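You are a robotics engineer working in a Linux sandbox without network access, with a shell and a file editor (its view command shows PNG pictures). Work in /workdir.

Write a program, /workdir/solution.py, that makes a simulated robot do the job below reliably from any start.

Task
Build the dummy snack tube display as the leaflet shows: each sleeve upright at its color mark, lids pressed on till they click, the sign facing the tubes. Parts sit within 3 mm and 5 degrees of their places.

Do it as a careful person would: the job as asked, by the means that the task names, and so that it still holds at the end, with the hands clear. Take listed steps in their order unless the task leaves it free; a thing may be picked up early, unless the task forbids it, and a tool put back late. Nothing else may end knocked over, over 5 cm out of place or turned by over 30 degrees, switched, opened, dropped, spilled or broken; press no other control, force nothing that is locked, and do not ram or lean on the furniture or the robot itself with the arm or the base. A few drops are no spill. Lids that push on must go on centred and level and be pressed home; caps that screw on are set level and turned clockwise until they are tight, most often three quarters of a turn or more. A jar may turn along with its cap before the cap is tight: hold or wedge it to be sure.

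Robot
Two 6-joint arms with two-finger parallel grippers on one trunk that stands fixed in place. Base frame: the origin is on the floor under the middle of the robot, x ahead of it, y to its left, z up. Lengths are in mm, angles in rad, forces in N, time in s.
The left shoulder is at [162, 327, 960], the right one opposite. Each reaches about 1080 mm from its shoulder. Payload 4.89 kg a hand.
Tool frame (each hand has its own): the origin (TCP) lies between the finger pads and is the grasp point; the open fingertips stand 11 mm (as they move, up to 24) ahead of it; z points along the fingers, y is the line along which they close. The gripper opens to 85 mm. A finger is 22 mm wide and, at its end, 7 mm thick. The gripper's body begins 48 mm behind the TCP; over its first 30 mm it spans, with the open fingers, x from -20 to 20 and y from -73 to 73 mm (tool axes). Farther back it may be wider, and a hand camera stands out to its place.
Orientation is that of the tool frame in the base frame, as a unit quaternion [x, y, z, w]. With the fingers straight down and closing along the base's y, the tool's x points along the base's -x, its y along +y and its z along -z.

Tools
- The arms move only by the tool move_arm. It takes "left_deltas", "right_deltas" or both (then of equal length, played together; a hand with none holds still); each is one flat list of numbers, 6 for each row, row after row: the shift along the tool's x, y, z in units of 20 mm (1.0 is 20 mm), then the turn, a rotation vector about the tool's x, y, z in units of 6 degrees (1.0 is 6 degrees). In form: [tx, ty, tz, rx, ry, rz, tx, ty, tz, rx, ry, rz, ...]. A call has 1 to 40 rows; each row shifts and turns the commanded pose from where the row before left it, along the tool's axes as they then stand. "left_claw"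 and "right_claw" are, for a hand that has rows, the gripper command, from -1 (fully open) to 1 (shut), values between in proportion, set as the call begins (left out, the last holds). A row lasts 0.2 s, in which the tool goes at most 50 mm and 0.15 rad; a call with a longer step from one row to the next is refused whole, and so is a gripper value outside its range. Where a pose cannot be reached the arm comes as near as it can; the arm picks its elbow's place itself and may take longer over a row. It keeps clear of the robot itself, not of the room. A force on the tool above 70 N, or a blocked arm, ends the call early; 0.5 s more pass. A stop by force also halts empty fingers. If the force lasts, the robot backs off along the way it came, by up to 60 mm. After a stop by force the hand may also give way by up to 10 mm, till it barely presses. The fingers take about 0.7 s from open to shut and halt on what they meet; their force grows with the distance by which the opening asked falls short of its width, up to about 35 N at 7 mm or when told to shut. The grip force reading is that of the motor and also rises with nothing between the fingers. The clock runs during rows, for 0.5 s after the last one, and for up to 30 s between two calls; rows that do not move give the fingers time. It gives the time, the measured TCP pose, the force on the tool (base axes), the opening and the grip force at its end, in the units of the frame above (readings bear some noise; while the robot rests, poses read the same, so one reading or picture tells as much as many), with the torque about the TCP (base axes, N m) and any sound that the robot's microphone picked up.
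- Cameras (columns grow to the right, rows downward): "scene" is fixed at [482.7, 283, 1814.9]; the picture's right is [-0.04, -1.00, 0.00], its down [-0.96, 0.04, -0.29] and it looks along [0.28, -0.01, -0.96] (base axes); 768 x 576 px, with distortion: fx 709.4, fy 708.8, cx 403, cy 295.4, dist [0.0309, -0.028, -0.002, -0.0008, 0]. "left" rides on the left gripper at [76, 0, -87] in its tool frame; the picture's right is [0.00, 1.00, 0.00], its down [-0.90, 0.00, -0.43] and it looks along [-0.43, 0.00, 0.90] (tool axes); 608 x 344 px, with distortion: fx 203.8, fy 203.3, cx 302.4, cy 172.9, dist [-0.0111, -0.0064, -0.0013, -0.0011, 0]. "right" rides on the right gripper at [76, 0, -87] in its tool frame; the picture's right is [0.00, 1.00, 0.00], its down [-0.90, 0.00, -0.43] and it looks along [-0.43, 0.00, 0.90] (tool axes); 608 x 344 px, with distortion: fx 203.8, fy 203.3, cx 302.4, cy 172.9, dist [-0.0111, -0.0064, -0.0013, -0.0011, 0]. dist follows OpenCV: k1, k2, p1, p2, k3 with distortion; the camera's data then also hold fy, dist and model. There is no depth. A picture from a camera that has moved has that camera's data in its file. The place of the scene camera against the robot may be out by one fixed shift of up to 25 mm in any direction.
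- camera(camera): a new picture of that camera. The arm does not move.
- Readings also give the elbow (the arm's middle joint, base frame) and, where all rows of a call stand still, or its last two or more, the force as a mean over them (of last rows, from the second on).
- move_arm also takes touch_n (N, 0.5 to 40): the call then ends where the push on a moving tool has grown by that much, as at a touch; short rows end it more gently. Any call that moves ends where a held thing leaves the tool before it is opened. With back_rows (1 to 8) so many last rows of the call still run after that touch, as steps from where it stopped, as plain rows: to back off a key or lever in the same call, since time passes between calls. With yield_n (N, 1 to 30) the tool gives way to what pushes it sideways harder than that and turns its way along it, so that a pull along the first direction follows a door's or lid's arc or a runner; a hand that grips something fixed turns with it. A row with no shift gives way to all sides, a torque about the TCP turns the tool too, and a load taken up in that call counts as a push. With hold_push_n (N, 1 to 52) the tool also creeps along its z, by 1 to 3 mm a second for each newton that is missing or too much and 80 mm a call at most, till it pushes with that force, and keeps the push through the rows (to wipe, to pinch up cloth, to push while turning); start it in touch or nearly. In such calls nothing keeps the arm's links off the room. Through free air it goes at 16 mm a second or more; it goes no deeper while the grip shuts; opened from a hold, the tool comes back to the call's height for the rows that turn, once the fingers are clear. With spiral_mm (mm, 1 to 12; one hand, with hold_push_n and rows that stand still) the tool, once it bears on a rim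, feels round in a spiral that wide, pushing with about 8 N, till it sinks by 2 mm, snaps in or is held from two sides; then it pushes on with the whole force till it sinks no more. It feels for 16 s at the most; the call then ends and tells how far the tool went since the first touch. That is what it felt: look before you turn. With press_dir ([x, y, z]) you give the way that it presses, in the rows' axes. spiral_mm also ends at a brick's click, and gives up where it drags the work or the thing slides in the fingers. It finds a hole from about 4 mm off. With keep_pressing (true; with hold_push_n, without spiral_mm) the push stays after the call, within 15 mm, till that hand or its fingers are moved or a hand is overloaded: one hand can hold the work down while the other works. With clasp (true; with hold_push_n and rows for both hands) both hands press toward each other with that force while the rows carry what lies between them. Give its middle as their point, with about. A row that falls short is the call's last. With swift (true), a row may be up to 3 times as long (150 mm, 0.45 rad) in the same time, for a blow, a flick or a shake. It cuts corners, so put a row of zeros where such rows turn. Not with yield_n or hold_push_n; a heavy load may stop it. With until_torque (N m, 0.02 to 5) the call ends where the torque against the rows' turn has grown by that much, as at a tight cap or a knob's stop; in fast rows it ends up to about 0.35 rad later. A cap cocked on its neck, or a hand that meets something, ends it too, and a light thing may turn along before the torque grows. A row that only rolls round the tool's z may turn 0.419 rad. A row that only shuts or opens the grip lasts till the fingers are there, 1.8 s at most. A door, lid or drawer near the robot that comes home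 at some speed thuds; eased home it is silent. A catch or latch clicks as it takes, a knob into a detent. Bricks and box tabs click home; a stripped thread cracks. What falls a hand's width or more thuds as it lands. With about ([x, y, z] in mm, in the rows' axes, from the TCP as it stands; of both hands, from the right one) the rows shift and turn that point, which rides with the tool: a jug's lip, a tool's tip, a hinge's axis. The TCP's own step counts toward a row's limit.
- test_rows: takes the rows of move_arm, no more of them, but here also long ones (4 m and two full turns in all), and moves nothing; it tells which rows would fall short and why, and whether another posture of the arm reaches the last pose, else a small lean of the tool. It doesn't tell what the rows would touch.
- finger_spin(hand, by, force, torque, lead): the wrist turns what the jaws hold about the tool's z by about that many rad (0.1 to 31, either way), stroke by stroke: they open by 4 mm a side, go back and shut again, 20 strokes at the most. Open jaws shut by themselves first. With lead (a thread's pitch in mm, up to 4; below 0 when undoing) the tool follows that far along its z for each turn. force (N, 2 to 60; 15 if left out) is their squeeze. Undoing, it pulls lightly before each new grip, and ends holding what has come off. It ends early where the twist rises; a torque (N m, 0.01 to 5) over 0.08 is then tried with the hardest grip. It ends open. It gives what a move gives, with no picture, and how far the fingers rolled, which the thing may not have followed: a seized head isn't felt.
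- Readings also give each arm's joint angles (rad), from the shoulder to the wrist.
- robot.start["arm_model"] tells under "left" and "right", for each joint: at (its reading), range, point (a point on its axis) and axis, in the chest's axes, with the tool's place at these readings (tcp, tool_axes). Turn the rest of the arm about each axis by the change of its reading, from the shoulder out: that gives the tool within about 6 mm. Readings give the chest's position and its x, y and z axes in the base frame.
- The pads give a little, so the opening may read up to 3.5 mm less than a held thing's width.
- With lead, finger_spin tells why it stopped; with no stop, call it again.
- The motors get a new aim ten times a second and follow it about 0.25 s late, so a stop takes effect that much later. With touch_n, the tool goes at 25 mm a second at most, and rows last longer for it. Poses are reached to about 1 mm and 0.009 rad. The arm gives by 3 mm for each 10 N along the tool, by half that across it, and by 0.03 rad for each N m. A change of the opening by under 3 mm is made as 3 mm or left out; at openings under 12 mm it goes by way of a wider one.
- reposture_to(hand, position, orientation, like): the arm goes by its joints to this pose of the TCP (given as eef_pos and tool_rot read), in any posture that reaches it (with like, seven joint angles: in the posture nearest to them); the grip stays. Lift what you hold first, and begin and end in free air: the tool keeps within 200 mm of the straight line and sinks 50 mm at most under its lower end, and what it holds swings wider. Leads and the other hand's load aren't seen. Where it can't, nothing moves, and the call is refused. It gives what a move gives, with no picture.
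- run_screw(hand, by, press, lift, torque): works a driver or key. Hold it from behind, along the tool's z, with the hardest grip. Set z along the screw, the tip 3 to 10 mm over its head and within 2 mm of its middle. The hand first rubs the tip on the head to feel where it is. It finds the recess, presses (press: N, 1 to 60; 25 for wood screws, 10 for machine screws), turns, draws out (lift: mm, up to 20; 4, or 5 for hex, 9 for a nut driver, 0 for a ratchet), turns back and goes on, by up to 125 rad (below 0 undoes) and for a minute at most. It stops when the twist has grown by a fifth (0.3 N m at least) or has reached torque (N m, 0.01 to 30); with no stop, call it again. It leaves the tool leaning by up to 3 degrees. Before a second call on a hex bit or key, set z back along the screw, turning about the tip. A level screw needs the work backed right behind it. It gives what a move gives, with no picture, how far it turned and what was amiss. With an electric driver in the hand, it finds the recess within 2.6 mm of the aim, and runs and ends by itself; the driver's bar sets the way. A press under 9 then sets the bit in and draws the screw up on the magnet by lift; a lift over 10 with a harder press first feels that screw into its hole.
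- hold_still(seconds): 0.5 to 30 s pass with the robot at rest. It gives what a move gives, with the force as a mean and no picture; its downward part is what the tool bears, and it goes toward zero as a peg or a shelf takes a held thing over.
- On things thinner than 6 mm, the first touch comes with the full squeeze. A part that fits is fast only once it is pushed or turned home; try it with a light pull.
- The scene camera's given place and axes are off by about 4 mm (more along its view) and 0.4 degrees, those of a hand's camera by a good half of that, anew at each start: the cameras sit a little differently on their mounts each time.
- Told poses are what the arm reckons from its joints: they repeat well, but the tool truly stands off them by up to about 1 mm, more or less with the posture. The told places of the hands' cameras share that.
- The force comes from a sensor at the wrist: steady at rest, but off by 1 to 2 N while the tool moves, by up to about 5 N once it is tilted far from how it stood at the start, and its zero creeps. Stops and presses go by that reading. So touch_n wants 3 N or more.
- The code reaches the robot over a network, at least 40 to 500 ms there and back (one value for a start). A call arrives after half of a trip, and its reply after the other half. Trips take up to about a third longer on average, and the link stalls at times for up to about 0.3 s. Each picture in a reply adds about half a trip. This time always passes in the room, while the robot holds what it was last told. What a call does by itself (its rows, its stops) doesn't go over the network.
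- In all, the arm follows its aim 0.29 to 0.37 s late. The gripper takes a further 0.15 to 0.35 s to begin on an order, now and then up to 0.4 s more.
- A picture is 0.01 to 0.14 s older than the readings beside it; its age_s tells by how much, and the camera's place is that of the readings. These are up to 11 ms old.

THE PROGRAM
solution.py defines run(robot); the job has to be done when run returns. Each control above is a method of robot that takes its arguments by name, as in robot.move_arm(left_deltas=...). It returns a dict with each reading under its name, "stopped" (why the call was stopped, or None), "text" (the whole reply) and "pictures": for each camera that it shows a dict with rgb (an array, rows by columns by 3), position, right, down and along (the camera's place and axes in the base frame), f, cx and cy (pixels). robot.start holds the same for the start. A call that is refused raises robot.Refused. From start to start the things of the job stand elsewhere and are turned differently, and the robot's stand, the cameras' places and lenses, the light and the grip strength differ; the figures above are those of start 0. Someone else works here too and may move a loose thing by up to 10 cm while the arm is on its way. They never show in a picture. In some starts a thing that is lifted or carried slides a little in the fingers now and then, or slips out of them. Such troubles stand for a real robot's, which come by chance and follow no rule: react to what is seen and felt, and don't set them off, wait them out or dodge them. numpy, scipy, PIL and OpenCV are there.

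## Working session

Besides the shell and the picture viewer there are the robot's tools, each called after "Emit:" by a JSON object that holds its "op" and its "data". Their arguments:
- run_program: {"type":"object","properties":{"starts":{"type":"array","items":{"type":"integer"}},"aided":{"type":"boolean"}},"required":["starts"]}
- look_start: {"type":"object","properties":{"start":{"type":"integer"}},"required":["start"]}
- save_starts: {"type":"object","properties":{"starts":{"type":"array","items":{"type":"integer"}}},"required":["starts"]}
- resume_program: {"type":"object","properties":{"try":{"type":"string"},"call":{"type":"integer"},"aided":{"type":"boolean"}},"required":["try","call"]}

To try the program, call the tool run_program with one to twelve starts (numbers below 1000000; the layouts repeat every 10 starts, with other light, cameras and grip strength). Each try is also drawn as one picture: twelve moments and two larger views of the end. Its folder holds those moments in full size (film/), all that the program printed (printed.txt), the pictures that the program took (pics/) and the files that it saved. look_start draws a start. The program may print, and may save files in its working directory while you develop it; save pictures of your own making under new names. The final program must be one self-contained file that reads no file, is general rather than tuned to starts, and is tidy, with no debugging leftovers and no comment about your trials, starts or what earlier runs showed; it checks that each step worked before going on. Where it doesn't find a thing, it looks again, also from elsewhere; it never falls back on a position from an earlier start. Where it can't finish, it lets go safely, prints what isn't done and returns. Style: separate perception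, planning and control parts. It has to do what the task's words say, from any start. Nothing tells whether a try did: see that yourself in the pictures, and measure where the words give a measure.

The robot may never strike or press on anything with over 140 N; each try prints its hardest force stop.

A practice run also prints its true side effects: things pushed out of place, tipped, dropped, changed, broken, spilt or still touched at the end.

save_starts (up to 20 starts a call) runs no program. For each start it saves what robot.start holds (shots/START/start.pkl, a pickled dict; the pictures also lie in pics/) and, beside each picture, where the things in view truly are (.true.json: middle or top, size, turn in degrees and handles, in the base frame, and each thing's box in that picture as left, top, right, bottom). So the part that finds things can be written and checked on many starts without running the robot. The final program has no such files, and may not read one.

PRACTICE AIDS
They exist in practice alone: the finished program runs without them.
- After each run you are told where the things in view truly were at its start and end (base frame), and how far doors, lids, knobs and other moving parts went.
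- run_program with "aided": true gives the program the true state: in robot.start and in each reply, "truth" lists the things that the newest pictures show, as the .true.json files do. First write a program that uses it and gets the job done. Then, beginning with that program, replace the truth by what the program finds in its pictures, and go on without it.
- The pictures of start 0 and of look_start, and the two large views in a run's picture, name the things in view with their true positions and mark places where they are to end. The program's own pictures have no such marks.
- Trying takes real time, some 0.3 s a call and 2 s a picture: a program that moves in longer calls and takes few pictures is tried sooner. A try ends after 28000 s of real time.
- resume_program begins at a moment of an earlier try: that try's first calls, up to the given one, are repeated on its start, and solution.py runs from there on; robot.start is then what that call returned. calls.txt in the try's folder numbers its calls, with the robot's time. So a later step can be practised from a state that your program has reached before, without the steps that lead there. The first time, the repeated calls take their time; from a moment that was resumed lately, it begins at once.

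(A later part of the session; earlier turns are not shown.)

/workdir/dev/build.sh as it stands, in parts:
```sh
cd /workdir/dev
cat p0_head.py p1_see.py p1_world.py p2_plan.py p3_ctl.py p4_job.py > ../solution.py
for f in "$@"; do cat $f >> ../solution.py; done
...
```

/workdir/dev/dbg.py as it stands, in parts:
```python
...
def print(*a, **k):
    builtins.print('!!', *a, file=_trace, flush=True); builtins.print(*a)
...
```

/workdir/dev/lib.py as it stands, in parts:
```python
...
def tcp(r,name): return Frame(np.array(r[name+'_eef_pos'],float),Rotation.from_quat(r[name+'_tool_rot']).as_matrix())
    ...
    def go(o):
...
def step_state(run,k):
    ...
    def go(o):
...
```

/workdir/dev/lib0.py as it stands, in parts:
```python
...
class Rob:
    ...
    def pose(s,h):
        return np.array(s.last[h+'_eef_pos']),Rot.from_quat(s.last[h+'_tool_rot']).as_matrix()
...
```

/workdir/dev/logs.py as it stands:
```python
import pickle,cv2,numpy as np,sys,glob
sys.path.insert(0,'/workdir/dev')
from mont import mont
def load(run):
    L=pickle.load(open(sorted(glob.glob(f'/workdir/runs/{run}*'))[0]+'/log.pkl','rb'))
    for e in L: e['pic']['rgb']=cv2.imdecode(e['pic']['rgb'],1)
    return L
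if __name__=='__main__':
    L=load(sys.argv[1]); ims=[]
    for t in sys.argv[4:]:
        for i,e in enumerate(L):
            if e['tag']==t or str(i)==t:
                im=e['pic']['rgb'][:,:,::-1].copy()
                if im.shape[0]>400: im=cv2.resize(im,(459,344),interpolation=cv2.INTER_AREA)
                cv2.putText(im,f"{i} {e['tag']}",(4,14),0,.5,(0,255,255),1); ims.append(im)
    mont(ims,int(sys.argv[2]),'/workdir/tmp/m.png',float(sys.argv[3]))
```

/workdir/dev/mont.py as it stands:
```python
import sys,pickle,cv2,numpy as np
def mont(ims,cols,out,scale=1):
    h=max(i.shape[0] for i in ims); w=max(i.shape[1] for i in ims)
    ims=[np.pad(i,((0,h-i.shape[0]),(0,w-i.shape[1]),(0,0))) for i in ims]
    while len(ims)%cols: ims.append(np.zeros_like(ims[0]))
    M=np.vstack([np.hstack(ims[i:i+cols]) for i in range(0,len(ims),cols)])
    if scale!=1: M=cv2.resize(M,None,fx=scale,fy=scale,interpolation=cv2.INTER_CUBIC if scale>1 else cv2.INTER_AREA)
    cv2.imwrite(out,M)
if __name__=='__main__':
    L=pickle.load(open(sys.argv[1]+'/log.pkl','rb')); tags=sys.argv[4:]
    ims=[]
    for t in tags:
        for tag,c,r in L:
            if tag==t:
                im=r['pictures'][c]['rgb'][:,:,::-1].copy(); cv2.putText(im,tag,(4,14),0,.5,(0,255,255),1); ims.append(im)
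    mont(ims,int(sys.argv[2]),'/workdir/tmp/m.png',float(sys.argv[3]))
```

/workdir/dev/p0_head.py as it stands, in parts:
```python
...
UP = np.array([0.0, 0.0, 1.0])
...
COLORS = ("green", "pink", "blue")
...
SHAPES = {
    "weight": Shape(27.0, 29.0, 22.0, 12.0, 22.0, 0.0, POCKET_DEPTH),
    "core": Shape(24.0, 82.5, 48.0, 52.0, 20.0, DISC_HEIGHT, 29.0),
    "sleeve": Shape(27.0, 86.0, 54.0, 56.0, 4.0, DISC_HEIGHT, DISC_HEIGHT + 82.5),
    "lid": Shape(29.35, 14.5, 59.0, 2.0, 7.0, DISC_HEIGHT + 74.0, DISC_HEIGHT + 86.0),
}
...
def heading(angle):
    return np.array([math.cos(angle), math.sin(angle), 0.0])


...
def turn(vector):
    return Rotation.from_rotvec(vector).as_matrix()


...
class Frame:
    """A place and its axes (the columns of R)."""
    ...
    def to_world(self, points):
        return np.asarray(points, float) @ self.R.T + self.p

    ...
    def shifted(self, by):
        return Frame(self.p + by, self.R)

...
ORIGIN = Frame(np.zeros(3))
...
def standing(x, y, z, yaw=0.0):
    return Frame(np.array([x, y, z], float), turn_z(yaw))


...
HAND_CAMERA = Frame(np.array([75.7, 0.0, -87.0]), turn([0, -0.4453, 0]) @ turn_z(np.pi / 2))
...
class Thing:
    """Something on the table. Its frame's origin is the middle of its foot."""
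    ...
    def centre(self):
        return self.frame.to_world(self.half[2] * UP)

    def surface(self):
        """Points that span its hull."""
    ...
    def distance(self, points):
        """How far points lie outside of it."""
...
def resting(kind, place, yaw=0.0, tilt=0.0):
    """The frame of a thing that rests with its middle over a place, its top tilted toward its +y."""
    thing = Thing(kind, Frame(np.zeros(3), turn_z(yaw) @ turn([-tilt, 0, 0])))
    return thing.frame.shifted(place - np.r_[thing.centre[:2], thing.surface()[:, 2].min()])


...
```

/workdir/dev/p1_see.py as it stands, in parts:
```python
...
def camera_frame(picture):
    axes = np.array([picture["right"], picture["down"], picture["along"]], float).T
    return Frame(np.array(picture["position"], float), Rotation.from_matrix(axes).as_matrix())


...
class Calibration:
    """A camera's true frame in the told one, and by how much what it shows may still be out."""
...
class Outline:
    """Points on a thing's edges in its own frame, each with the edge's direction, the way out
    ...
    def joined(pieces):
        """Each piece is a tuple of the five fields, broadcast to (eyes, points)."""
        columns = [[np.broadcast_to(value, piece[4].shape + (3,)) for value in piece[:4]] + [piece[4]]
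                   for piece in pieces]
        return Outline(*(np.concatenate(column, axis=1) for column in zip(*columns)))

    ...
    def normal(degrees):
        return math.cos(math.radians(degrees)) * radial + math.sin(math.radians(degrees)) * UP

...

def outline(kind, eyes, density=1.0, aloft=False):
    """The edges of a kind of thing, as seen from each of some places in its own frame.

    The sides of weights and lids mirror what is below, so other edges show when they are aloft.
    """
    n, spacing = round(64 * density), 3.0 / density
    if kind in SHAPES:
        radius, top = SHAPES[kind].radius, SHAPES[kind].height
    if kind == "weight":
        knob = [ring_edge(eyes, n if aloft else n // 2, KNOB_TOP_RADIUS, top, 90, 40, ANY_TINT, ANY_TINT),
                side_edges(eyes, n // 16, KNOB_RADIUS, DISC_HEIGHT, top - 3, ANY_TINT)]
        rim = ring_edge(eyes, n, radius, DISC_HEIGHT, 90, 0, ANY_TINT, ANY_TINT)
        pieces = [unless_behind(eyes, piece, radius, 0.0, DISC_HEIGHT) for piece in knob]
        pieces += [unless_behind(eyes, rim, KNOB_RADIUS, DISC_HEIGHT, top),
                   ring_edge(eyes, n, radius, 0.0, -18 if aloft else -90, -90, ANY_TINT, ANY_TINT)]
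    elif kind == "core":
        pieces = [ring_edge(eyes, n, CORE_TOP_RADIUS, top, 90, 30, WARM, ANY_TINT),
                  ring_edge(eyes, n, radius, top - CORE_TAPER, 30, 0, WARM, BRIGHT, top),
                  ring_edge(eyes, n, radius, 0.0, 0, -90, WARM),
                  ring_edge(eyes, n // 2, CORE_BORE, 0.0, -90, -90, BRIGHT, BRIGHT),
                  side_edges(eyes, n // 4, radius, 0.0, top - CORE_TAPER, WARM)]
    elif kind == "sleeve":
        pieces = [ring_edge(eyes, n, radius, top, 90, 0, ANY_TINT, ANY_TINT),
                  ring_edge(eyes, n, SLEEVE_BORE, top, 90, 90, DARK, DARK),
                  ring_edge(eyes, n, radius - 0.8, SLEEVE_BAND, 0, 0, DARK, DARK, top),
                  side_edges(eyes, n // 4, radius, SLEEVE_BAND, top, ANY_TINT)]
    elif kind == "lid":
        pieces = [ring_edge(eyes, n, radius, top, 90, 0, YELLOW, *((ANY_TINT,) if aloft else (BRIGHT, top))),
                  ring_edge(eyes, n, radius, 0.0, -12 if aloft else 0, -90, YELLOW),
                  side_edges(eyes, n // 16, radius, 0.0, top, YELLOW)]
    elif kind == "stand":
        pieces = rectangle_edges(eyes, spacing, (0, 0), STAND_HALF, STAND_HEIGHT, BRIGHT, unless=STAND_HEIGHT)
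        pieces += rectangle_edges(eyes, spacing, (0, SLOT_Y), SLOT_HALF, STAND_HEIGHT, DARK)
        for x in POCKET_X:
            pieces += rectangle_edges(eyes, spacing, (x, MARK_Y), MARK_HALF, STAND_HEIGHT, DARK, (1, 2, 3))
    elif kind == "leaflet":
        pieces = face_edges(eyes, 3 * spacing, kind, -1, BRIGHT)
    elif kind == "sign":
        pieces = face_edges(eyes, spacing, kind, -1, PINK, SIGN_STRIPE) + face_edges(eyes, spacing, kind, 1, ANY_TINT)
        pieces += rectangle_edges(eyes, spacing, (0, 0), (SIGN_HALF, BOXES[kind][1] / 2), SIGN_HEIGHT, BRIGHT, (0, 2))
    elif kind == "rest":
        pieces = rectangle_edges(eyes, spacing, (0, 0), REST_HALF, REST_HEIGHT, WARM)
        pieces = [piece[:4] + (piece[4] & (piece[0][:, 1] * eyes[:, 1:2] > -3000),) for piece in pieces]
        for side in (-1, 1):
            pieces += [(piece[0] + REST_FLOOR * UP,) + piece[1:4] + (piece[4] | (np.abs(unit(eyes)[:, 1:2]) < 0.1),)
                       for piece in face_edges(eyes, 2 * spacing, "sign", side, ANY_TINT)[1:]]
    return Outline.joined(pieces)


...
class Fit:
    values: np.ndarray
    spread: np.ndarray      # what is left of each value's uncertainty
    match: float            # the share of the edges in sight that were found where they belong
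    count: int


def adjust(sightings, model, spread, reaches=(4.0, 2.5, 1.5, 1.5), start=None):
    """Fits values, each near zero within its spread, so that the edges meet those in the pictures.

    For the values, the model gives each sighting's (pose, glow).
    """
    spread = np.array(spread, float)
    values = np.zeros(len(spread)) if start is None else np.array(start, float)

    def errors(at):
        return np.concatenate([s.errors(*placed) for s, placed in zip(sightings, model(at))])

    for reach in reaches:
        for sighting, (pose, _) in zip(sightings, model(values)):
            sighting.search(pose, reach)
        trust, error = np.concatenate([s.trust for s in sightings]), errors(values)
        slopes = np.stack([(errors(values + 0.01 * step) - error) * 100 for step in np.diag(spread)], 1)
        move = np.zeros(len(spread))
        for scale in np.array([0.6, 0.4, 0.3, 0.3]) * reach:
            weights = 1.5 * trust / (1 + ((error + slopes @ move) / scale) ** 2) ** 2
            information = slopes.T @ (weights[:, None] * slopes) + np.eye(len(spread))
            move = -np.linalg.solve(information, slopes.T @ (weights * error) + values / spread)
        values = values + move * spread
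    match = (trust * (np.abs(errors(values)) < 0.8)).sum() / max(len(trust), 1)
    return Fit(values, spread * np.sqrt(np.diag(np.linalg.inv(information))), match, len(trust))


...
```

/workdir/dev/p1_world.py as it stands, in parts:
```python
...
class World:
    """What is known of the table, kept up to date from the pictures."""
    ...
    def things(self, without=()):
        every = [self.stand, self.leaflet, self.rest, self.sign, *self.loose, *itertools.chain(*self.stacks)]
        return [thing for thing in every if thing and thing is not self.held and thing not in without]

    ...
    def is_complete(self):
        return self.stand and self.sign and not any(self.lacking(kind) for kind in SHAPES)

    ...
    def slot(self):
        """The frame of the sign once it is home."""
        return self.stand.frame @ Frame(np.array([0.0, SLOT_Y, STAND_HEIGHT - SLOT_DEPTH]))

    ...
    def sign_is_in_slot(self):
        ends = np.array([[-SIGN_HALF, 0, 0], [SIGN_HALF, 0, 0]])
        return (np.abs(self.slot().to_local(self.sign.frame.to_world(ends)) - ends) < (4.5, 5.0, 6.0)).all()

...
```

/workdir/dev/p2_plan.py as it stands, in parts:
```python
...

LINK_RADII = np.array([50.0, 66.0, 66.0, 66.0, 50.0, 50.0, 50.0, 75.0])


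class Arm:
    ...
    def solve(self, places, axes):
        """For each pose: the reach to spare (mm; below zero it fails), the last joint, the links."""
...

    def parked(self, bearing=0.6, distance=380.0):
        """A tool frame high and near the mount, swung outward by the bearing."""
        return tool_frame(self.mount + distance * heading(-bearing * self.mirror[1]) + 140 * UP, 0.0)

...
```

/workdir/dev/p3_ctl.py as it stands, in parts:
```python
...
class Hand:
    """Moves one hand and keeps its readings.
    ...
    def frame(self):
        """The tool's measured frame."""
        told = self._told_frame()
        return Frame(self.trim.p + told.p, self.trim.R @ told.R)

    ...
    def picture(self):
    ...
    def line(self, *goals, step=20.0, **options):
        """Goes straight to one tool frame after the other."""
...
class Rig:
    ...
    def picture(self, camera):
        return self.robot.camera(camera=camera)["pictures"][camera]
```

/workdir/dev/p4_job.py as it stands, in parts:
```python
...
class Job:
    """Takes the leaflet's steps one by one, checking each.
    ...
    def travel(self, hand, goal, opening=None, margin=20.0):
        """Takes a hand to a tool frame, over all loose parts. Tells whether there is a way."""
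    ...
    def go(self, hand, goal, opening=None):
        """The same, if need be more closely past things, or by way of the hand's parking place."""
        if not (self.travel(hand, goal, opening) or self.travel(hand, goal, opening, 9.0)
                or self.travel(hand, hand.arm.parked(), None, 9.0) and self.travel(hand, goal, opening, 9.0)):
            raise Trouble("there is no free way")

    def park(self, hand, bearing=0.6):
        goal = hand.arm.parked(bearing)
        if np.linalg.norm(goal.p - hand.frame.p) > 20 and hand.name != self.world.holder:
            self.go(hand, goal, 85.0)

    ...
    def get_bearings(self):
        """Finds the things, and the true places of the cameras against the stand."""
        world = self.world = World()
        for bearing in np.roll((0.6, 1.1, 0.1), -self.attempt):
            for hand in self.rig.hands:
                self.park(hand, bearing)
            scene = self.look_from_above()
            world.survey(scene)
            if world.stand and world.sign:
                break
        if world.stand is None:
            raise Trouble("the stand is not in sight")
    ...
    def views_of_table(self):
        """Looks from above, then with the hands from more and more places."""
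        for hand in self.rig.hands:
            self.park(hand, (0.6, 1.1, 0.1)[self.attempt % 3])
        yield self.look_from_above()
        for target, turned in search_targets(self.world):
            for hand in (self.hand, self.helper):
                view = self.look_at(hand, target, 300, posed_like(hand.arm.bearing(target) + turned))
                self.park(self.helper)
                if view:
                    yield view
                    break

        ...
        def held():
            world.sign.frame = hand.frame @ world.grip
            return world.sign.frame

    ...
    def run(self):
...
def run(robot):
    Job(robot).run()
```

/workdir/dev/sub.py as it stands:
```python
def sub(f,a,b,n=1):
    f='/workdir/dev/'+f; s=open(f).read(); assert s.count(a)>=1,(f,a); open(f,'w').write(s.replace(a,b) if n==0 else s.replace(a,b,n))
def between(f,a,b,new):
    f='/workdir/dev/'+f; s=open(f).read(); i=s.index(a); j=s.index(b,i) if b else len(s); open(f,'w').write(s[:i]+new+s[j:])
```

```bash
cd /workdir/dev; python3 - <<'E'
from sub import *
sub('p1_see.py','''    spread: np.ndarray      # what is left of each value's uncertainty
''','')
sub('p1_see.py',', reaches=(4.0, 2.5, 1.5, 1.5), start=None):',', reaches):')
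sub('p1_see.py','np.zeros(len(spread)) if start is None else np.array(start, float)','np.zeros(len(spread))')
sub('p1_see.py','Fit(values, spread * np.sqrt(np.diag(np.linalg.inv(information))), match, len(trust))','Fit(values, match, len(trust))')
sub('p1_see.py','''def outline(kind, eyes, density=1.0, aloft=False):
    """The edges of a kind of thing, as seen from each of some places in its own frame.

    The sides of weights and lids mirror what is below, so other edges show when they are aloft.
    """
    n, spacing = round(64 * density), 3.0 / density
    if kind in SHAPES:
        radius, top = SHAPES[kind].radius, SHAPES[kind].height
''','''def round_edges(kind, eyes, n, aloft):
    """The sides of weights and lids mirror what is below, so other edges show when they are aloft."""
    radius, top = SHAPES[kind].radius, SHAPES[kind].height
''')
sub('p1_see.py','''    elif kind == "lid":
        pieces = [ring_edge''','''    else:
        pieces = [ring_edge''')
sub('p1_see.py','''    elif kind == "stand":
        pieces = rectangle_edges''','''    return pieces


def straight_edges(kind, eyes, spacing):
    if kind == "stand":
        pieces = rectangle_edges''')
sub('p1_see.py','''    elif kind == "rest":
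        pieces = rect''','''    else:       # the rest, with the sign in it
        pieces = rect''')
sub('p1_see.py','''    return Outline.joined(pieces)
''','''    return pieces


def outline(kind, eyes, density=1.0, aloft=False):
    """The edges of a kind of thing, as seen from each of some places in its own frame."""
    if kind in SHAPES:
        return Outline.joined(round_edges(kind, eyes, round(64 * density), aloft))
    return Outline.joined(straight_edges(kind, eyes, 3.0 / density))
''')
E
grep -n "adjust(" p*.py | cut -c1-140; cat > t_lay.py <<'E'
import pickle,json,glob,numpy as np
for n in range(10):
    T={}
    for f in glob.glob(f'/workdir/shots/{n}/pics/*.true.json')+glob.glob(f'/workdir/shots/{n+10}/pics/*.true.json'):
        d=json.load(open(f)); d=d if isinstance(d,list) else d.get('things',d)
        for t in d: T[(t['name'],round(t['centre'][0]/5),round(t['centre'][1]/5))]=t
    g=lambda k:[t for t in T.values() if t['name'].endswith(k)]
    f=lambda k,y=False:' '.join(f"{t['centre'][0]:.0f},{t['centre'][1]:.0f}"+(f"@{t['yaw']:.0f}" if y else '') for t in g(k))
    st=pickle.load(open(f'/workdir/shots/{n}/start.pkl','rb'))
    print(n,'ST',f('stand',1),'SG',f('display sign',1),'LF',f('leaflet',1),'cam',np.round(st['pictures']['scene']['position']), 'chest', np.round(st['chest position']))
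    print('   W',f('weight'),'| C',f('core'),'| S',f('sleeve'),'| L',f('lid'), '| other', sorted({t['name'] for t in T.values() if not t['name'].endswith(('weight','core','sleeve','lid','stand','sign','leaflet','rest'))}))
E
python3 t_lay.py
```

```text
p1_see.py:345:def adjust(sightings, model, spread, reaches):
p1_world.py:23:    fit = adjust(sightings, model, np.array(spread, float)[free], reaches)
p1_world.py:374:        fit = adjust([Sighting(view, "stand", depth)],
p1_world.py:396:        fit = adjust(sightings, model, of_stand + of_camera + of_view * len(views), (9.0, 6.0, 3.0, 2.0, 1.5, 1.5))
0 ST 809,293@-88 SG 830,-108@-162 LF  cam [ 483.  283. 1815.] chest [  0.  -0. 960.]
   W 704,100 944,350 680,253 | C 752,489 664,391 869,481 | S 754,579 843,582 668,620 | L 673,-7 857,92 975,65 857,93 | other []
1 ST 766,323@139 SG 877,-129@-172 LF  cam [ 527.  320. 1970.] chest [ -0.   0. 960.]
   W 652,117 967,257 981,132 | C 744,671 856,672 981,396 | S 775,570 954,567 690,515 | L 745,-54 800,105 882,6 | other []
2 ST 820,306@-90 SG 772,-129@-150 LF  cam [ 563.   83. 1773.] chest [ -0.  -0. 960.]
   W 956,229 670,169 924,116 | C 711,684 972,438 710,444 | S 788,551 967,556 678,566 | L 667,-6 771,86 933,-35 | other ['mold panel']
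3 ST 851,446@-91 SG 796,-122@-146 796,-123@-146 LF  cam [ 528.  553. 1791.] chest [ -0.   0. 960.]
   W 656,307 756,173 909,168 | C 972,466 973,265 986,665 | S 710,441 856,688 690,585 | L 700,14 823,87 998,71 | other []
4 ST 848,307@-68 SG 916,-116@-150 LF  cam [ 523.  201. 1816.] chest [ -0.   0. 960.]
   W 649,112 671,280 992,1 | C 666,577 687,427 884,501 | S 863,606 969,566 694,665 | L 768,102 707,-15 892,9 | other []
5 ST 824,327@148 SG 825,-119@-164 LF  cam [ 222.  306. 2092.] chest [  0.  -0. 960.]
   W 671,128 800,138 968,114 | C 762,520 990,556 829,688 | S 760,611 869,545 687,717 | L 700,-27 864,47 973,-12 | other []
6 ST 811,315@-96 SG 775,-130@157 LF  cam [ 288.  110. 2282.] chest [  0.   0. 960.]
   W 741,103 668,287 951,268 | C 688,439 787,562 970,517 | S 883,671 869,553 687,550 | L 678,-18 805,21 913,104 | other ['mold panel']
7 ST 849,-453@-98 SG 510,-690@137 LF  cam [ 462.  -41. 2124.] chest [  0.   0. 960.]
   W 751,-673 709,-306 475,-781 | C 608,-425 789,-208 1079,-256 | S 1053,-161 938,-234 890,-134 | L 542,-522 632,-603 786,-767 | other []
8 ST 752,-418@-133 SG 447,-695@126 LF  cam [ 435. -255. 1778.] chest [  0.  -0. 960.]
   W 657,-275 617,-358 684,-633 | C 823,-139 867,-456 995,-360 | S 900,-195 926,-300 1014,-103 | L 468,-528 530,-457 592,-703 | other []
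9 ST 845,323@18 SG 768,-104@-169 LF  cam [ 412.  304. 1771.] chest [ -0.   0. 960.]
   W 762,106 939,98 946,-83 | C 651,690 893,515 658,463 | S 764,606 915,658 661,543 | L 649,-1 778,1 923,-2 | other []
```

```bash
cd /workdir/dev; cat > t_synth.py <<'E'
"""python3 t_synth.py A B : runs the real Job with ideal kinematics + stub perception on synthetic layouts"""
import os; os.environ['OMP_NUM_THREADS']='1'; os.environ['OPENBLAS_NUM_THREADS']='1'
from lib import *
import time,types,builtins,traceback
for _f in ('p3_ctl','p4_job'): exec(compile(open(f'/workdir/dev/{_f}.py').read(),_f,'exec'),globals())
BASE=[step_state(f'041_start6{n}',2)['world'] for n in range(10)]
def layout(seed):
    r=np.random.default_rng(seed); b=BASE[seed%10]; z=740.
    hull=cv2.convexHull(np.array([t.frame.p[:2] for t in b.loose+[b.sign,b.stand]],np.float32))
    mounts=np.array([a.mount[:2] for a in ARMS.values()])
    leaf=b.leaflet
    while True:
        stand=Thing('stand',standing(*(b.stand.frame.p[:2]+r.uniform(-45,45,2)),z,r.uniform(-np.pi,np.pi)))
        rest=Thing('rest',standing(*(b.rest.frame.p[:2]+r.uniform(-55,55,2)),z,b.sign.frame.yaw+r.uniform(-.6,.6)))
        sign=Thing('sign',rest.frame.shifted(5*UP))
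        if leaf is None or min(leaf.distance(t.surface()).min() for t in (stand,sign))>40: break
    fixed=[t for t in (stand,rest,sign,leaf) if t]; parts=[]; cols=list(r.permutation(3))
    for p0 in b.loose:
        for k in range(3000):
            p=p0.frame.p[:2]+r.normal(0,70+k/10,2)
            if cv2.pointPolygonTest(hull,(float(p[0]),float(p[1])),True)<-25 or np.linalg.norm(mounts-p,axis=1).min()>1045: continue
            c=np.r_[p,z+10]
            if min(t.distance(c) for t in fixed)<68 or any(np.linalg.norm(q.frame.p[:2]-p)<88 for q in parts): continue
            break
        v=np.zeros(3)
        if p0.kind=='sleeve': v[cols.pop()]=100
        parts.append(Thing(p0.kind,standing(*p,z),1.0,True,v))
    return dict(stand=stand,rest=rest,sign=sign,leaflet=leaf,loose=parts,marks=[COLORS[i] for i in r.permutation(3)])
class Fake:
    class Refused(Exception): pass
    def __init__(s,seed):
        st=pickle.load(open(f'/workdir/shots/{seed%10}/start.pkl','rb')); s.start=st; s.short=0; s.rows=0
        s.pose={n:tcp(st,n) for n in ARMS}; s.w={n:85. for n in ARMS}
    def read(s):
        r=dict(stopped=None,text='')
        for n in ARMS: r.update({n+'_eef_pos':s.pose[n].p,n+'_tool_rot':Rotation.from_matrix(s.pose[n].R).as_quat(),n+'_width':s.w[n],n+'_gripper_force':5.})
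        return r
    def move_arm(s,**o):
        for n in ARMS:
            if n+'_claw' in o: s.w[n]=(1-o[n+'_claw'])*42.5
            for row in np.reshape(o.get(n+'_deltas',[]),(-1,6)):
                if np.linalg.norm(row[:3])*20>50 or np.linalg.norm(row[3:])*math.radians(6)>0.15: raise s.Refused('long row')
                s.pose[n]=s.pose[n]@Frame(row[:3]*20,turn(row[3:]*math.radians(6))); s.rows+=1
                sp=ARMS[n].solve(s.pose[n].p[None],s.pose[n].R[None])[0][0]
                if sp<s.short: s.short=sp; s.where=[f.name for f in traceback.extract_stack() if hasattr(Job,f.name)][-2:]
        return s.read()
    def camera(s,camera):
        f=s.pose[camera]@HAND_CAMERA if camera!='scene' else ORIGIN
        return dict(pictures={camera:dict(position=f.p,right=f.R[:,0],down=f.R[:,1],along=f.R[:,2])})
S=types.SimpleNamespace()
def dummy(frame=None): return types.SimpleNamespace(calibration=Calibration(1.),frame=frame)
Job.look=lambda j,h:dummy(camera_frame(h.picture()))
def _above(j): S.notes.append('sceneview') if j.world.held else 0; return dummy()
Job.look_from_above=_above
def _survey(w,v,least=0):
    if w.stand is None:
        L=S.L; w.stand,w.rest,w.sign,w.leaflet,w.loose=L['stand'],L['rest'],L['sign'],L['leaflet'],list(L['loose'])
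World.survey=_survey
World.measure_stand=World.measure=World.measure_placed=World.register=lambda *a,**k:True
def _cal(w,n,v): S.notes.append(f'{n[0]}{len(v)}'); return True
World.calibrate_hand=_cal
def _al(w,*a): w.trodden=[t.frame.p for t in w.things()]
World.align_scene=_al
def _marks(w,v): w.marks=S.L['marks']; return True
World.read_marks=_marks
World.review=lambda w,v:list(w.loose)
def _mh(w,v,tool): w.held.frame=tool@w.grip; return True
World.measure_held=World.measure_held_sign=_mh
def _ms(w,v):
    if w.sign_is_in_slot() and w.held is None: w.sign.frame=w.slot(); S.lastviews=v
    w.sign.sure=True; return True
World.measure_sign=_ms
World.sign_is_gone=lambda *a:False
def _loc(w,p,v): p.sure=True; p.frame=resting(p.kind,np.r_[p.centre[:2],740.],p.frame.yaw,0 if p.frame.tilt<1.1 else np.pi/2); return True
World.locate=_loc
World.check_ends=lambda *a:True
Hand.holds=lambda *a:True
def _feel(j,h,tool,step=3.): j.go(h,tool.shifted(30*UP),0.); h.line(tool); return 0.
Job.feel=_feel
def _pd(h,f): h.rig.snaps+=1
Hand.press_down=_pd
_take0=Job.take
def _take(j,h,m):
    if h is j.helper or j.step.startswith('setting'): S.notes.append(f'reloc-{m.thing.kind}-{h.name[0]}')
    return _take0(j,h,m)
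Job.take=_take
_gs=Job.grip_sign
def _grip(j,h,m,v):
    if h is j.helper: S.notes.append('handover')
    return _gs(j,h,m,v)
Job.grip_sign=_grip
_ts=Job.try_step
def _try(j,n,a): j.step=n; return _ts(j,n,a)
Job.try_step=_try
def print(*a): S.out.append(' '.join(map(str,a)))
def one(seed):
    t=time.time(); S.L=layout(seed); S.notes=[]; S.out=[]; R=Fake(seed); st=S.L['stand'].frame; sg=S.L['sign'].frame
    S.job=Job(R)
    try: S.job.run()
    except Exception: S.out.append(traceback.format_exc()[-600:])
    c=collections.Counter(S.out); ok=S.out[-1]=='The display is built.'
    return f"{seed} {'ok' if ok else 'FAIL'} st{st.p[0]:.0f},{st.p[1]:.0f}@{np.degrees(st.yaw):.0f} sg{sg.p[0]:.0f},{sg.p[1]:.0f}@{np.degrees(sg.yaw):.0f} {' '.join(dict.fromkeys(S.notes))} {'short%.0f%s'%(R.short,R.where) if R.short<-3 else ''} {time.time()-t:.0f}s "+'; '.join(f'{k[:70]} x{n}' for k,n in c.items() if k!='The display is built.')
if __name__=='__main__':
    from multiprocessing import Pool
    seeds=range(int(sys.argv[1]),int(sys.argv[2])) if len(sys.argv)==3 else map(int,sys.argv[2:])
    with Pool(2) as p:
        for r in p.imap_unordered(one,seeds): builtins.print(r,flush=True)
E
timeout 560 python3 t_synth.py 0 30
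```

```text
1 FAIL st767,364@-128 sg924,-150@-178 l8 r3 short-81['go', 'travel'] 7s finding all things: not all things are found x10; Not done: weight 1, weight 2, weight 3, core 1, core 2, core 3, sleeve x1
0 FAIL st821,272@-165 sg775,-72@-135 l8 r3 short-80['go', 'travel'] 13s finding all things: not all things are found x10; Not done: weight 1, weight 2, weight 3, core 1, core 2, core 3, sleeve x1
2 FAIL st798,289@113 sg727,-114@-134 l8 r3 short-81['go', 'travel'] 11s finding all things: not all things are found x10; Not done: weight 1, weight 2, weight 3, core 1, core 2, core 3, sleeve x1
3 FAIL st814,422@108 sg805,-166@-150 l8 r3 short-80['go', 'travel'] 7s finding all things: not all things are found x10; Not done: weight 1, weight 2, weight 3, core 1, core 2, core 3, sleeve x1
5 FAIL st851,355@6 sg799,-166@-172 l8 r3 short-80['go', 'travel'] 6s finding all things: not all things are found x10; Not done: weight 1, weight 2, weight 3, core 1, core 2, core 3, sleeve x1
4 FAIL st841,332@174 sg900,-63@-121 l8 r3 short-80['go', 'travel'] 9s finding all things: not all things are found x10; Not done: weight 1, weight 2, weight 3, core 1, core 2, core 3, sleeve x1
6 FAIL st815,301@-47 sg762,-74@166 l8 r3 short-80['go', 'travel'] 9s finding all things: not all things are found x10; Not done: weight 1, weight 2, weight 3, core 1, core 2, core 3, sleeve x1
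8 FAIL st735,-374@-65 sg478,-652@116 r8 l3 short-80['go', 'travel'] 7s finding all things: not all things are found x10; Not done: weight 1, weight 2, weight 3, core 1, core 2, core 3, sleeve x1
7 ok st860,-416@99 sg480,-708@162 r8 l3  18s 
9 FAIL st801,354@174 sg799,-120@-155 l8 r3 short-81['go', 'travel'] 5s finding all things: not all things are found x10; Not done: weight 1, weight 2, weight 3, core 1, core 2, core 3, sleeve x1
11 FAIL st732,324@37 sg823,-168@-144 l8 r3 short-81['go', 'travel'] 6s finding all things: not all things are found x10; Not done: weight 1, weight 2, weight 3, core 1, core 2, core 3, sleeve x1
12 FAIL st797,347@-112 sg737,-142@-169 l8 r3 short-81['go', 'travel'] 7s finding all things: not all things are found x10; Not done: weight 1, weight 2, weight 3, core 1, core 2, core 3, sleeve x1
10 FAIL st850,267@118 sg790,-105@172 l8 r3 short-80['go', 'travel'] 15s finding all things: not all things are found x10; Not done: weight 1, weight 2, weight 3, core 1, core 2, core 3, sleeve x1
13 FAIL st884,477@112 sg770,-168@-115 l8 r3 short-80['go', 'travel'] 6s finding all things: not all things are found x10; Not done: weight 1, weight 2, weight 3, core 1, core 2, core 3, sleeve x1
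14 FAIL st877,294@73 sg954,-99@-147 l8 r3 short-80['go', 'travel'] 7s finding all things: not all things are found x10; Not done: weight 1, weight 2, weight 3, core 1, core 2, core 3, sleeve x1
16 FAIL st818,309@-146 sg759,-114@124 l8 r3 short-80['go', 'travel'] 7s finding all things: not all things are found x10; Not done: weight 1, weight 2, weight 3, core 1, core 2, core 3, sleeve x1
15 FAIL st841,355@-56 sg772,-109@171 l8 r3 short-80['go', 'travel'] 10s finding all things: not all things are found x10; Not done: weight 1, weight 2, weight 3, core 1, core 2, core 3, sleeve x1
18 FAIL st742,-398@-79 sg400,-641@128 r8 l3 short-80['go', 'travel'] 6s finding all things: not all things are found x10; Not done: weight 1, weight 2, weight 3, core 1, core 2, core 3, sleeve x1
17 ok st842,-442@85 sg457,-713@144 r8 l3  11s 
19 FAIL st838,362@-81 sg719,-121@-154 l8 r3 short-81['go', 'travel'] 4s finding all things: not all things are found x10; Not done: weight 1, weight 2, weight 3, core 1, core 2, core 3, sleeve x1
21 FAIL st791,333@76 sg829,-115@-140 l8 r3 short-81['go', 'travel'] 4s finding all things: not all things are found x10; Not done: weight 1, weight 2, weight 3, core 1, core 2, core 3, sleeve x1
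22 FAIL st808,280@-148 sg789,-130@-117 l8 r3 short-81['go', 'travel'] 4s finding all things: not all things are found x10; Not done: weight 1, weight 2, weight 3, core 1, core 2, core 3, sleeve x1
20 FAIL st789,290@-136 sg831,-117@168 l8 r3 short-80['go', 'travel'] 9s finding all things: not all things are found x10; Not done: weight 1, weight 2, weight 3, core 1, core 2, core 3, sleeve x1
23 FAIL st869,458@-134 sg753,-104@-122 l8 r3 short-80['go', 'travel'] 4s finding all things: not all things are found x10; Not done: weight 1, weight 2, weight 3, core 1, core 2, core 3, sleeve x1
24 FAIL st832,298@27 sg915,-107@-145 l8 r3 short-80['go', 'travel'] 8s finding all things: not all things are found x10; Not done: weight 1, weight 2, weight 3, core 1, core 2, core 3, sleeve x1
25 FAIL st793,282@-102 sg808,-171@174 l8 r3 short-80['go', 'travel'] 5s finding all things: not all things are found x10; Not done: weight 1, weight 2, weight 3, core 1, core 2, core 3, sleeve x1
27 ok st866,-469@-136 sg491,-638@157 r8 l3  11s 
26 FAIL st811,291@-156 sg799,-93@160 l8 r3 short-80['go', 'travel'] 12s finding all things: not all things are found x10; Not done: weight 1, weight 2, weight 3, core 1, core 2, core 3, sleeve x1
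28 FAIL st782,-383@96 sg395,-742@112 r8 l3 short-80['go', 'travel'] 6s finding all things: not all things are found x10; Not done: weight 1, weight 2, weight 3, core 1, core 2, core 3, sleeve x1
29 FAIL st805,325@7 sg742,-141@158 l8 r3 short-81['go', 'travel'] 7s finding all things: not all things are found x10; Not done: weight 1, weight 2, weight 3, core 1, core 2, core 3, sleeve x1
```

```bash
cd /workdir/dev; python3 - <<'E'
from sub import *
sub('t_synth.py',"""BASE=[step_state(f'041_start6{n}',2)['world'] for n in range(10)]""","""def _base(n):
    for k in range(1,6):
        w=step_state(f'041_start6{n}',k)['world']
        if w.is_complete(): break
    assert w.is_complete() and not any(w.stacks),n
    return w
BASE=[_base(n) for n in range(10)]""")
E
python3 - <<'E'
from lib import *
for n,a in ARMS.items():
    for b in (0.6,1.1,0.1):
        f=a.parked(b); print(n,b,f.p,[x[0].round(2) for x in a.solve(f.p[None],f.R[None])[:2]],a.roll_limit)
E
timeout 500 python3 t_synth.py 0 30 | cut -c1-200
```

```text
left 0.6 [ 373.83  634.26 1100.1 ] [np.float64(135.64), np.float64(-0.96)] 3.05433
left 1.1 [ 232.57  758.36 1100.1 ] [np.float64(-80.16), np.float64(-1.46)] 3.05433
left 0.1 [ 438.3   457.64 1100.1 ] [np.float64(135.64), np.float64(-0.46)] 3.05433
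right 0.6 [ 373.83 -634.86 1100.1 ] [np.float64(135.55), np.float64(-0.96)] 3.05433
right 1.1 [ 232.57 -758.96 1100.1 ] [np.float64(-80.23), np.float64(-1.46)] 3.05433
right 0.1 [ 438.3  -458.24 1100.1 ] [np.float64(135.55), np.float64(-0.46)] 3.05433
1 ok st767,364@-128 sg924,-150@-178 l8 r3  11s 
0 ok st821,272@-165 sg775,-72@-135 l8 r3  12s 
2 ok st798,288@113 sg727,-114@-134 l8 r3  8s 
3 ok st814,422@108 sg805,-166@-150 l8 r3  10s 
4 ok st841,332@174 sg900,-63@-121 l8 r3 handover  12s 
5 ok st851,355@6 sg799,-166@-172 l8 r3  13s 
6 ok st815,301@-47 sg762,-74@166 l8 r3  8s 
7 ok st860,-416@99 sg480,-708@162 r8 l3  11s 
8 ok st735,-374@-65 sg478,-652@116 r8 l3  10s 
10 ok st850,267@118 sg790,-105@172 l8 r3  8s 
9 ok st801,354@174 sg799,-120@-155 l8 r3 reloc-lid-r  15s 
12 ok st797,346@-112 sg737,-142@-169 l8 r3  10s 
11 ok st733,323@37 sg823,-168@-144 l8 r3 handover  14s 
13 ok st884,477@112 sg770,-168@-115 l8 r3  12s 
14 ok st877,294@73 sg954,-99@-147 l8 r3 reloc-lid-r handover  15s 
15 ok st841,356@-56 sg772,-109@171 l8 r3  10s 
16 ok st818,309@-146 sg759,-114@124 l8 r3  9s 
17 ok st842,-442@85 sg457,-713@144 r8 l3  10s 
18 ok st742,-399@-79 sg400,-641@128 r8 l3  12s 
19 ok st838,362@-81 sg719,-121@-154 l8 r3  8s 
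20 ok st789,289@-136 sg831,-117@168 l8 r3  9s 
21 ok st792,333@76 sg829,-115@-140 l8 r3  9s 
22 ok st808,279@-148 sg789,-130@-117 l8 r3 handover  12s 
23 ok st869,458@-134 sg753,-104@-122 l8 r3 reloc-weight-r  14s 
25 ok st793,282@-102 sg808,-171@174 l8 r3  9s 
24 ok st832,298@27 sg915,-107@-145 l8 r3 handover  15s 
26 ok st811,291@-156 sg799,-93@160 l8 r3  10s 
27 ok st866,-469@-136 sg491,-638@157 r8 l3  10s 
28 ok st782,-384@96 sg395,-742@112 r8 l3  9s 
29 ok st805,324@7 sg742,-141@158 l8 r3  15s 
```

```bash
cd /workdir/dev; python3 - <<'E'
from sub import *
sub('p4_job.py','np.roll((0.6, 1.1, 0.1), -self.attempt)','np.roll(PARKING_BEARINGS, -self.attempt)')
sub('p4_job.py','(0.6, 1.1, 0.1)[self.attempt % 3]','PARKING_BEARINGS[self.attempt % 3]')
sub('p4_job.py','def park(self, hand, bearing=0.6):','def park(self, hand, bearing=PARKING_BEARINGS[0]):')
sub('p4_job.py','self.travel(hand, hand.arm.parked(), None, 9.0)','self.travel(hand, hand.arm.parked(), None, 9.0)')
sub('p2_plan.py','def parked(self, bearing=0.6, distance=380.0):','def parked(self, bearing=PARKING_BEARINGS[0]):')
sub('p2_plan.py','self.mount + distance * heading(-bearing','self.mount + 380 * heading(-bearing')
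sub('p2_plan.py','''LINK_RADII = np.array([50.0, 66.0, 66.0, 66.0, 50.0, 50.0, 50.0, 75.0])
''','''LINK_RADII = np.array([50.0, 66.0, 66.0, 66.0, 50.0, 50.0, 50.0, 75.0])
PARKING_BEARINGS = (0.6, 0.9, 0.1)      # the later ones uncover other parts of the table
''')
E
python3 -c "
import pickle;s=pickle.load(open('/workdir/shots/0/start.pkl','rb'));print(s['arm_model']['left']['range'])"
nohup python3 t_synth.py 30 400 > ../tmp/synth1.txt 2>&1 &
sleep 570; wc -l ../tmp/synth1.txt
```

```text
[[-2.96706, 2.96706], [-1.65806, 1.95477], [0.0, 0.0], [0.03491, 2.86234], [-1.15192, 4.76475], [-2.96706, 2.96706], [-3.05433, 3.05433]]
91 ../tmp/synth1.txt
```

```bash
cd /workdir/dev; python3 - <<'E'
import pickle,cv2,numpy as np
ims=[]
for n in range(10):
    st=pickle.load(open(f'/workdir/shots/{n}/start.pkl','rb')); im=np.asarray(st['pictures']['scene']['rgb'])[:,:,::-1]
    im=cv2.resize(im,(480,360),interpolation=cv2.INTER_AREA).copy(); cv2.putText(im,str(n),(4,20),0,.7,(0,255,255),2); ims.append(im)
ims+=[ims[0]*0]*2
cv2.imwrite('/workdir/tmp/m.png',np.vstack([np.hstack(ims[i:i+4]) for i in (0,4,8)]))
E
```

```text
(no output)
```

View /workdir/tmp/m.png

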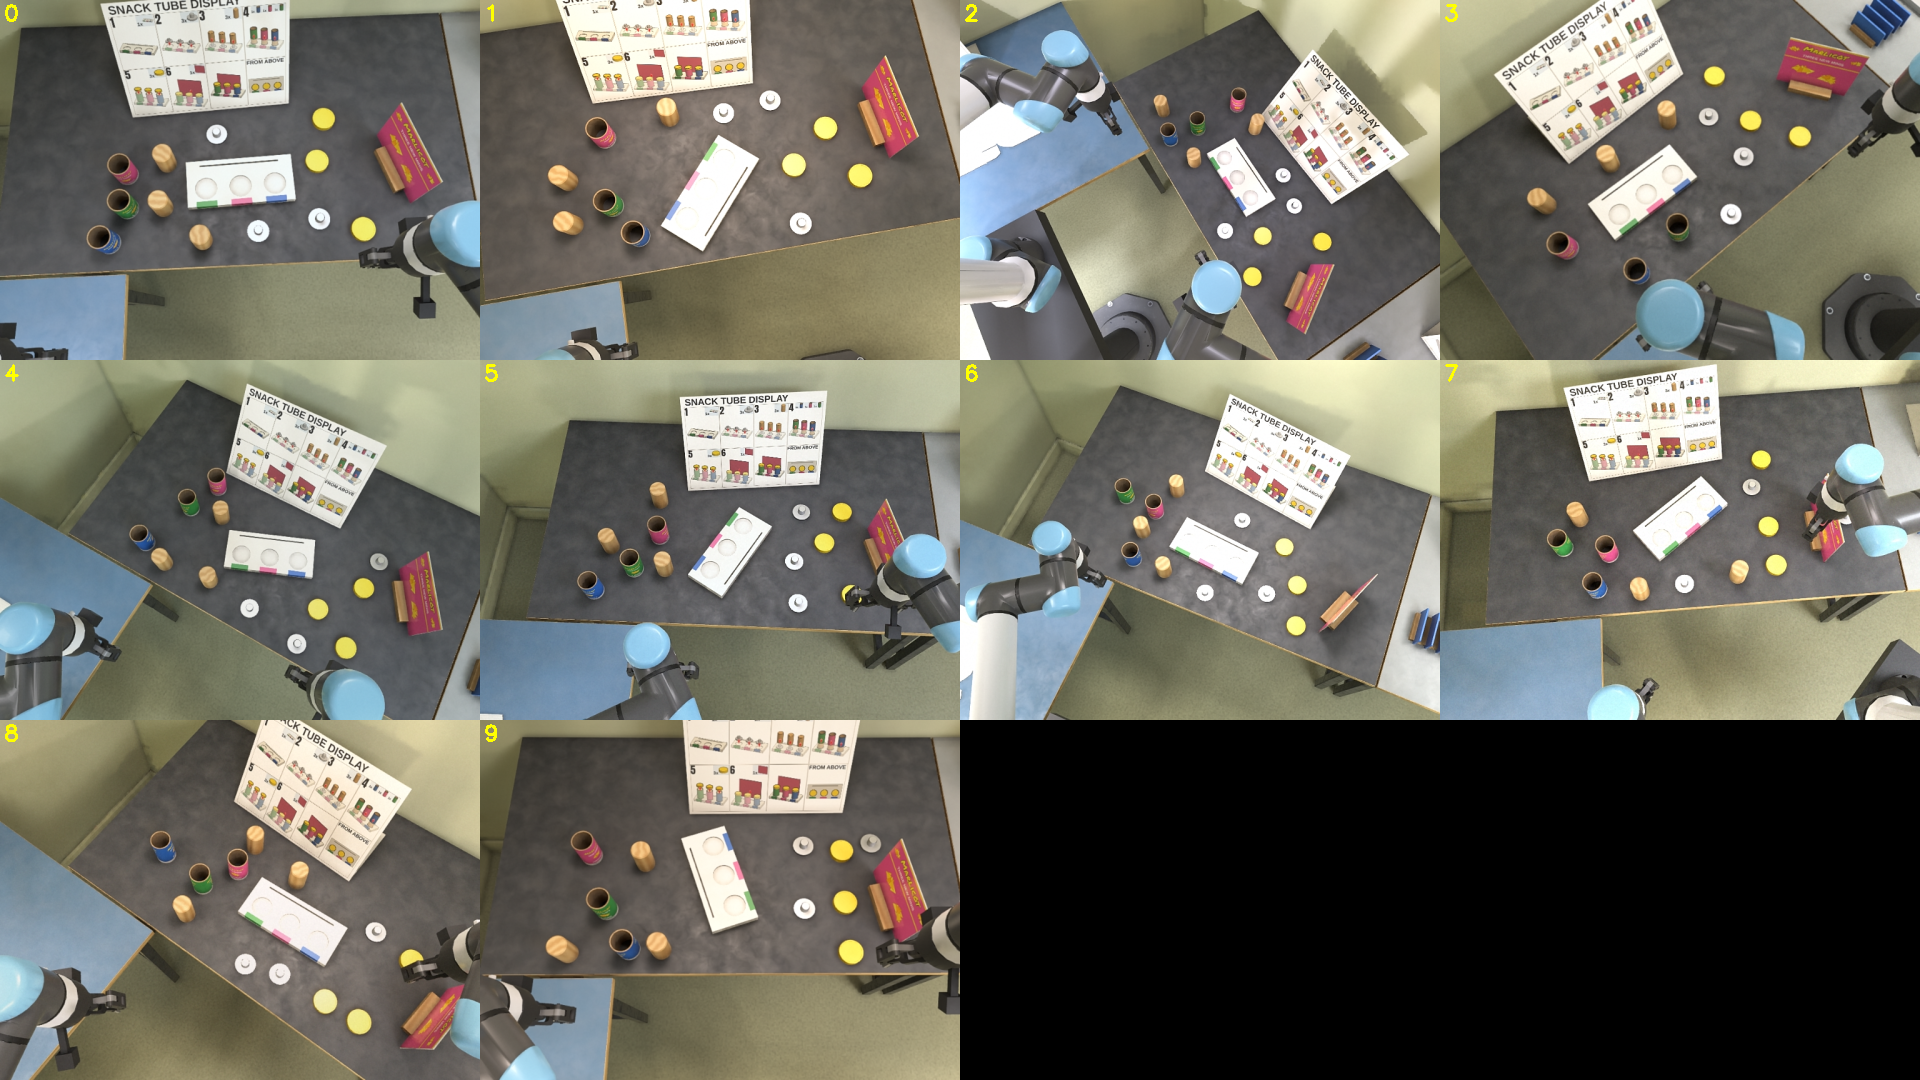

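```bash
cd /workdir/dev; python3 - <<'E'
from sub import *
sub('t_synth.py','''    return dict(stand=stand,rest=rest''','''    if seed>=1000:
        every=fixed+parts; P=np.array([t.frame.p for t in [stand,sign]+parts]); y0=leaf.frame.yaw if leaf else -np.pi/2
        for k in range(100000):
            G=standing(r.uniform(450,950),r.uniform(-650,650),z,r.uniform(-1,1)+(-np.pi/2-y0))@Frame(-stand.frame.p)
            Q=G.to_world(P)[:,:2]; d=np.linalg.norm(Q[:,None]-mounts,axis=-1)
            front=(G.R@heading(y0+np.pi/2))[:2]
            if d.max(0).min()<1050 and d.min()>430 and (Q@front).min()>450 and (mounts@front).max()<(Q@front).min()-200: break
        for t in every: t.frame=G@t.frame
    return dict(stand=stand,rest=rest''')
E
sleep 560; wc -l ../tmp/synth1.txt; grep -E "FAIL|x[0-9]|short" ../tmp/synth1.txt | cut -c1-220
```

```text
193 ../tmp/synth1.txt
82 ok st865,338@-102 sg825,-135@-120 l8 r3 handover sceneview  21s setting up the sign: the sign can't be taken x2
104 ok st878,323@-102 sg873,-128@-133 l8 r3 handover  17s setting up the sign: the sign can't be taken x2
150 FAIL st764,332@102 sg810,-86@-147 l8 r3  17s adding a sleeve: the sleeve can't be taken x10; Not done: sleeve 1, lid 1, lid 2, lid 3, the press on lid 1, the press x1
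149 FAIL st808,302@-100 sg794,-105@170 l8 r3  31s adding a lid: the lid can't be taken x10; Not done: lid 1, the press on lid 1, the sign. x1
```

```bash
cd /workdir/dev; cat > t_syn1.py <<'E'
import t_synth as T, sys, builtins
from t_synth import *
def plot(w,path,extra=()):
    im=np.full((700,1300,3),40,np.uint8); c=w.stand.frame.p
    def px(P): P=np.atleast_2d(P); return np.c_[650-(P[:,1]-c[1])*1.1,400-(P[:,0]-c[0])*1.1].astype(np.int32)
    col=dict(weight=(200,200,200),core=(90,160,220),sleeve=(200,80,200),lid=(0,230,230),stand=(255,255,255),sign=(60,60,220),rest=(60,120,180),leaflet=(150,150,150))
    for t in w.things(): cv2.polylines(im,[cv2.convexHull(px(t.surface()))],True,col[t.kind],1)
    for a in ARMS.values():
        for R in (925,1045): cv2.circle(im,tuple(px(a.mount)[0].tolist()),int(R*1.1),(0,110,0) if a.name=='left' else (110,60,0),1)
    for p in extra: cv2.circle(im,tuple(px(p)[0].tolist()),4,(0,0,255),-1)
    cv2.polylines(im,[cv2.convexHull(px(np.array(w.trodden)))],True,(80,80,80),1)
    return im
if __name__=='__main__':
    ims=[]
    for seed in map(int,sys.argv[1:]):
        builtins.print(one(seed)[:200]); w=S.job.world
        for p in w.loose: builtins.print('  ',p.kind,p.frame.p[:2].round(),[int(np.linalg.norm((a.mount-p.frame.p)[:2])) for a in ARMS.values()],'leaf',int(w.leaflet.distance(p.centre)))
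        ims.append(cv2.resize(plot(w,0),None,fx=.6,fy=.6,interpolation=cv2.INTER_AREA))
    ims+=[ims[0]*0]*(len(ims)%2)
    cv2.imwrite('/workdir/tmp/m.png',np.vstack([np.hstack(ims[i:i+2]) for i in range(0,len(ims),2)]))
E
python3 t_syn1.py 149 150
```

```text
149 FAIL st808,302@-100 sg794,-105@170 l8 r3  50s adding a lid: the lid can't be taken x10; Not done: lid 1, the press on lid 1, the sign. x1
   lid [953. -81.] [1023, 954] leaf 114
150 FAIL st764,332@102 sg810,-86@-147 l8 r3  26s adding a sleeve: the sleeve can't be taken x10; Not done: sleeve 1, lid 1, lid 2, lid 3, the press on lid 1, the press x1
   lid [753.  43.] [788, 833] leaf 298
   lid [921.  89.] [922, 1000] leaf 126
   lid [953. 223.] [914, 1100] leaf 72
   sleeve [ 118. 1322.] [904, 1743] leaf 1163
```

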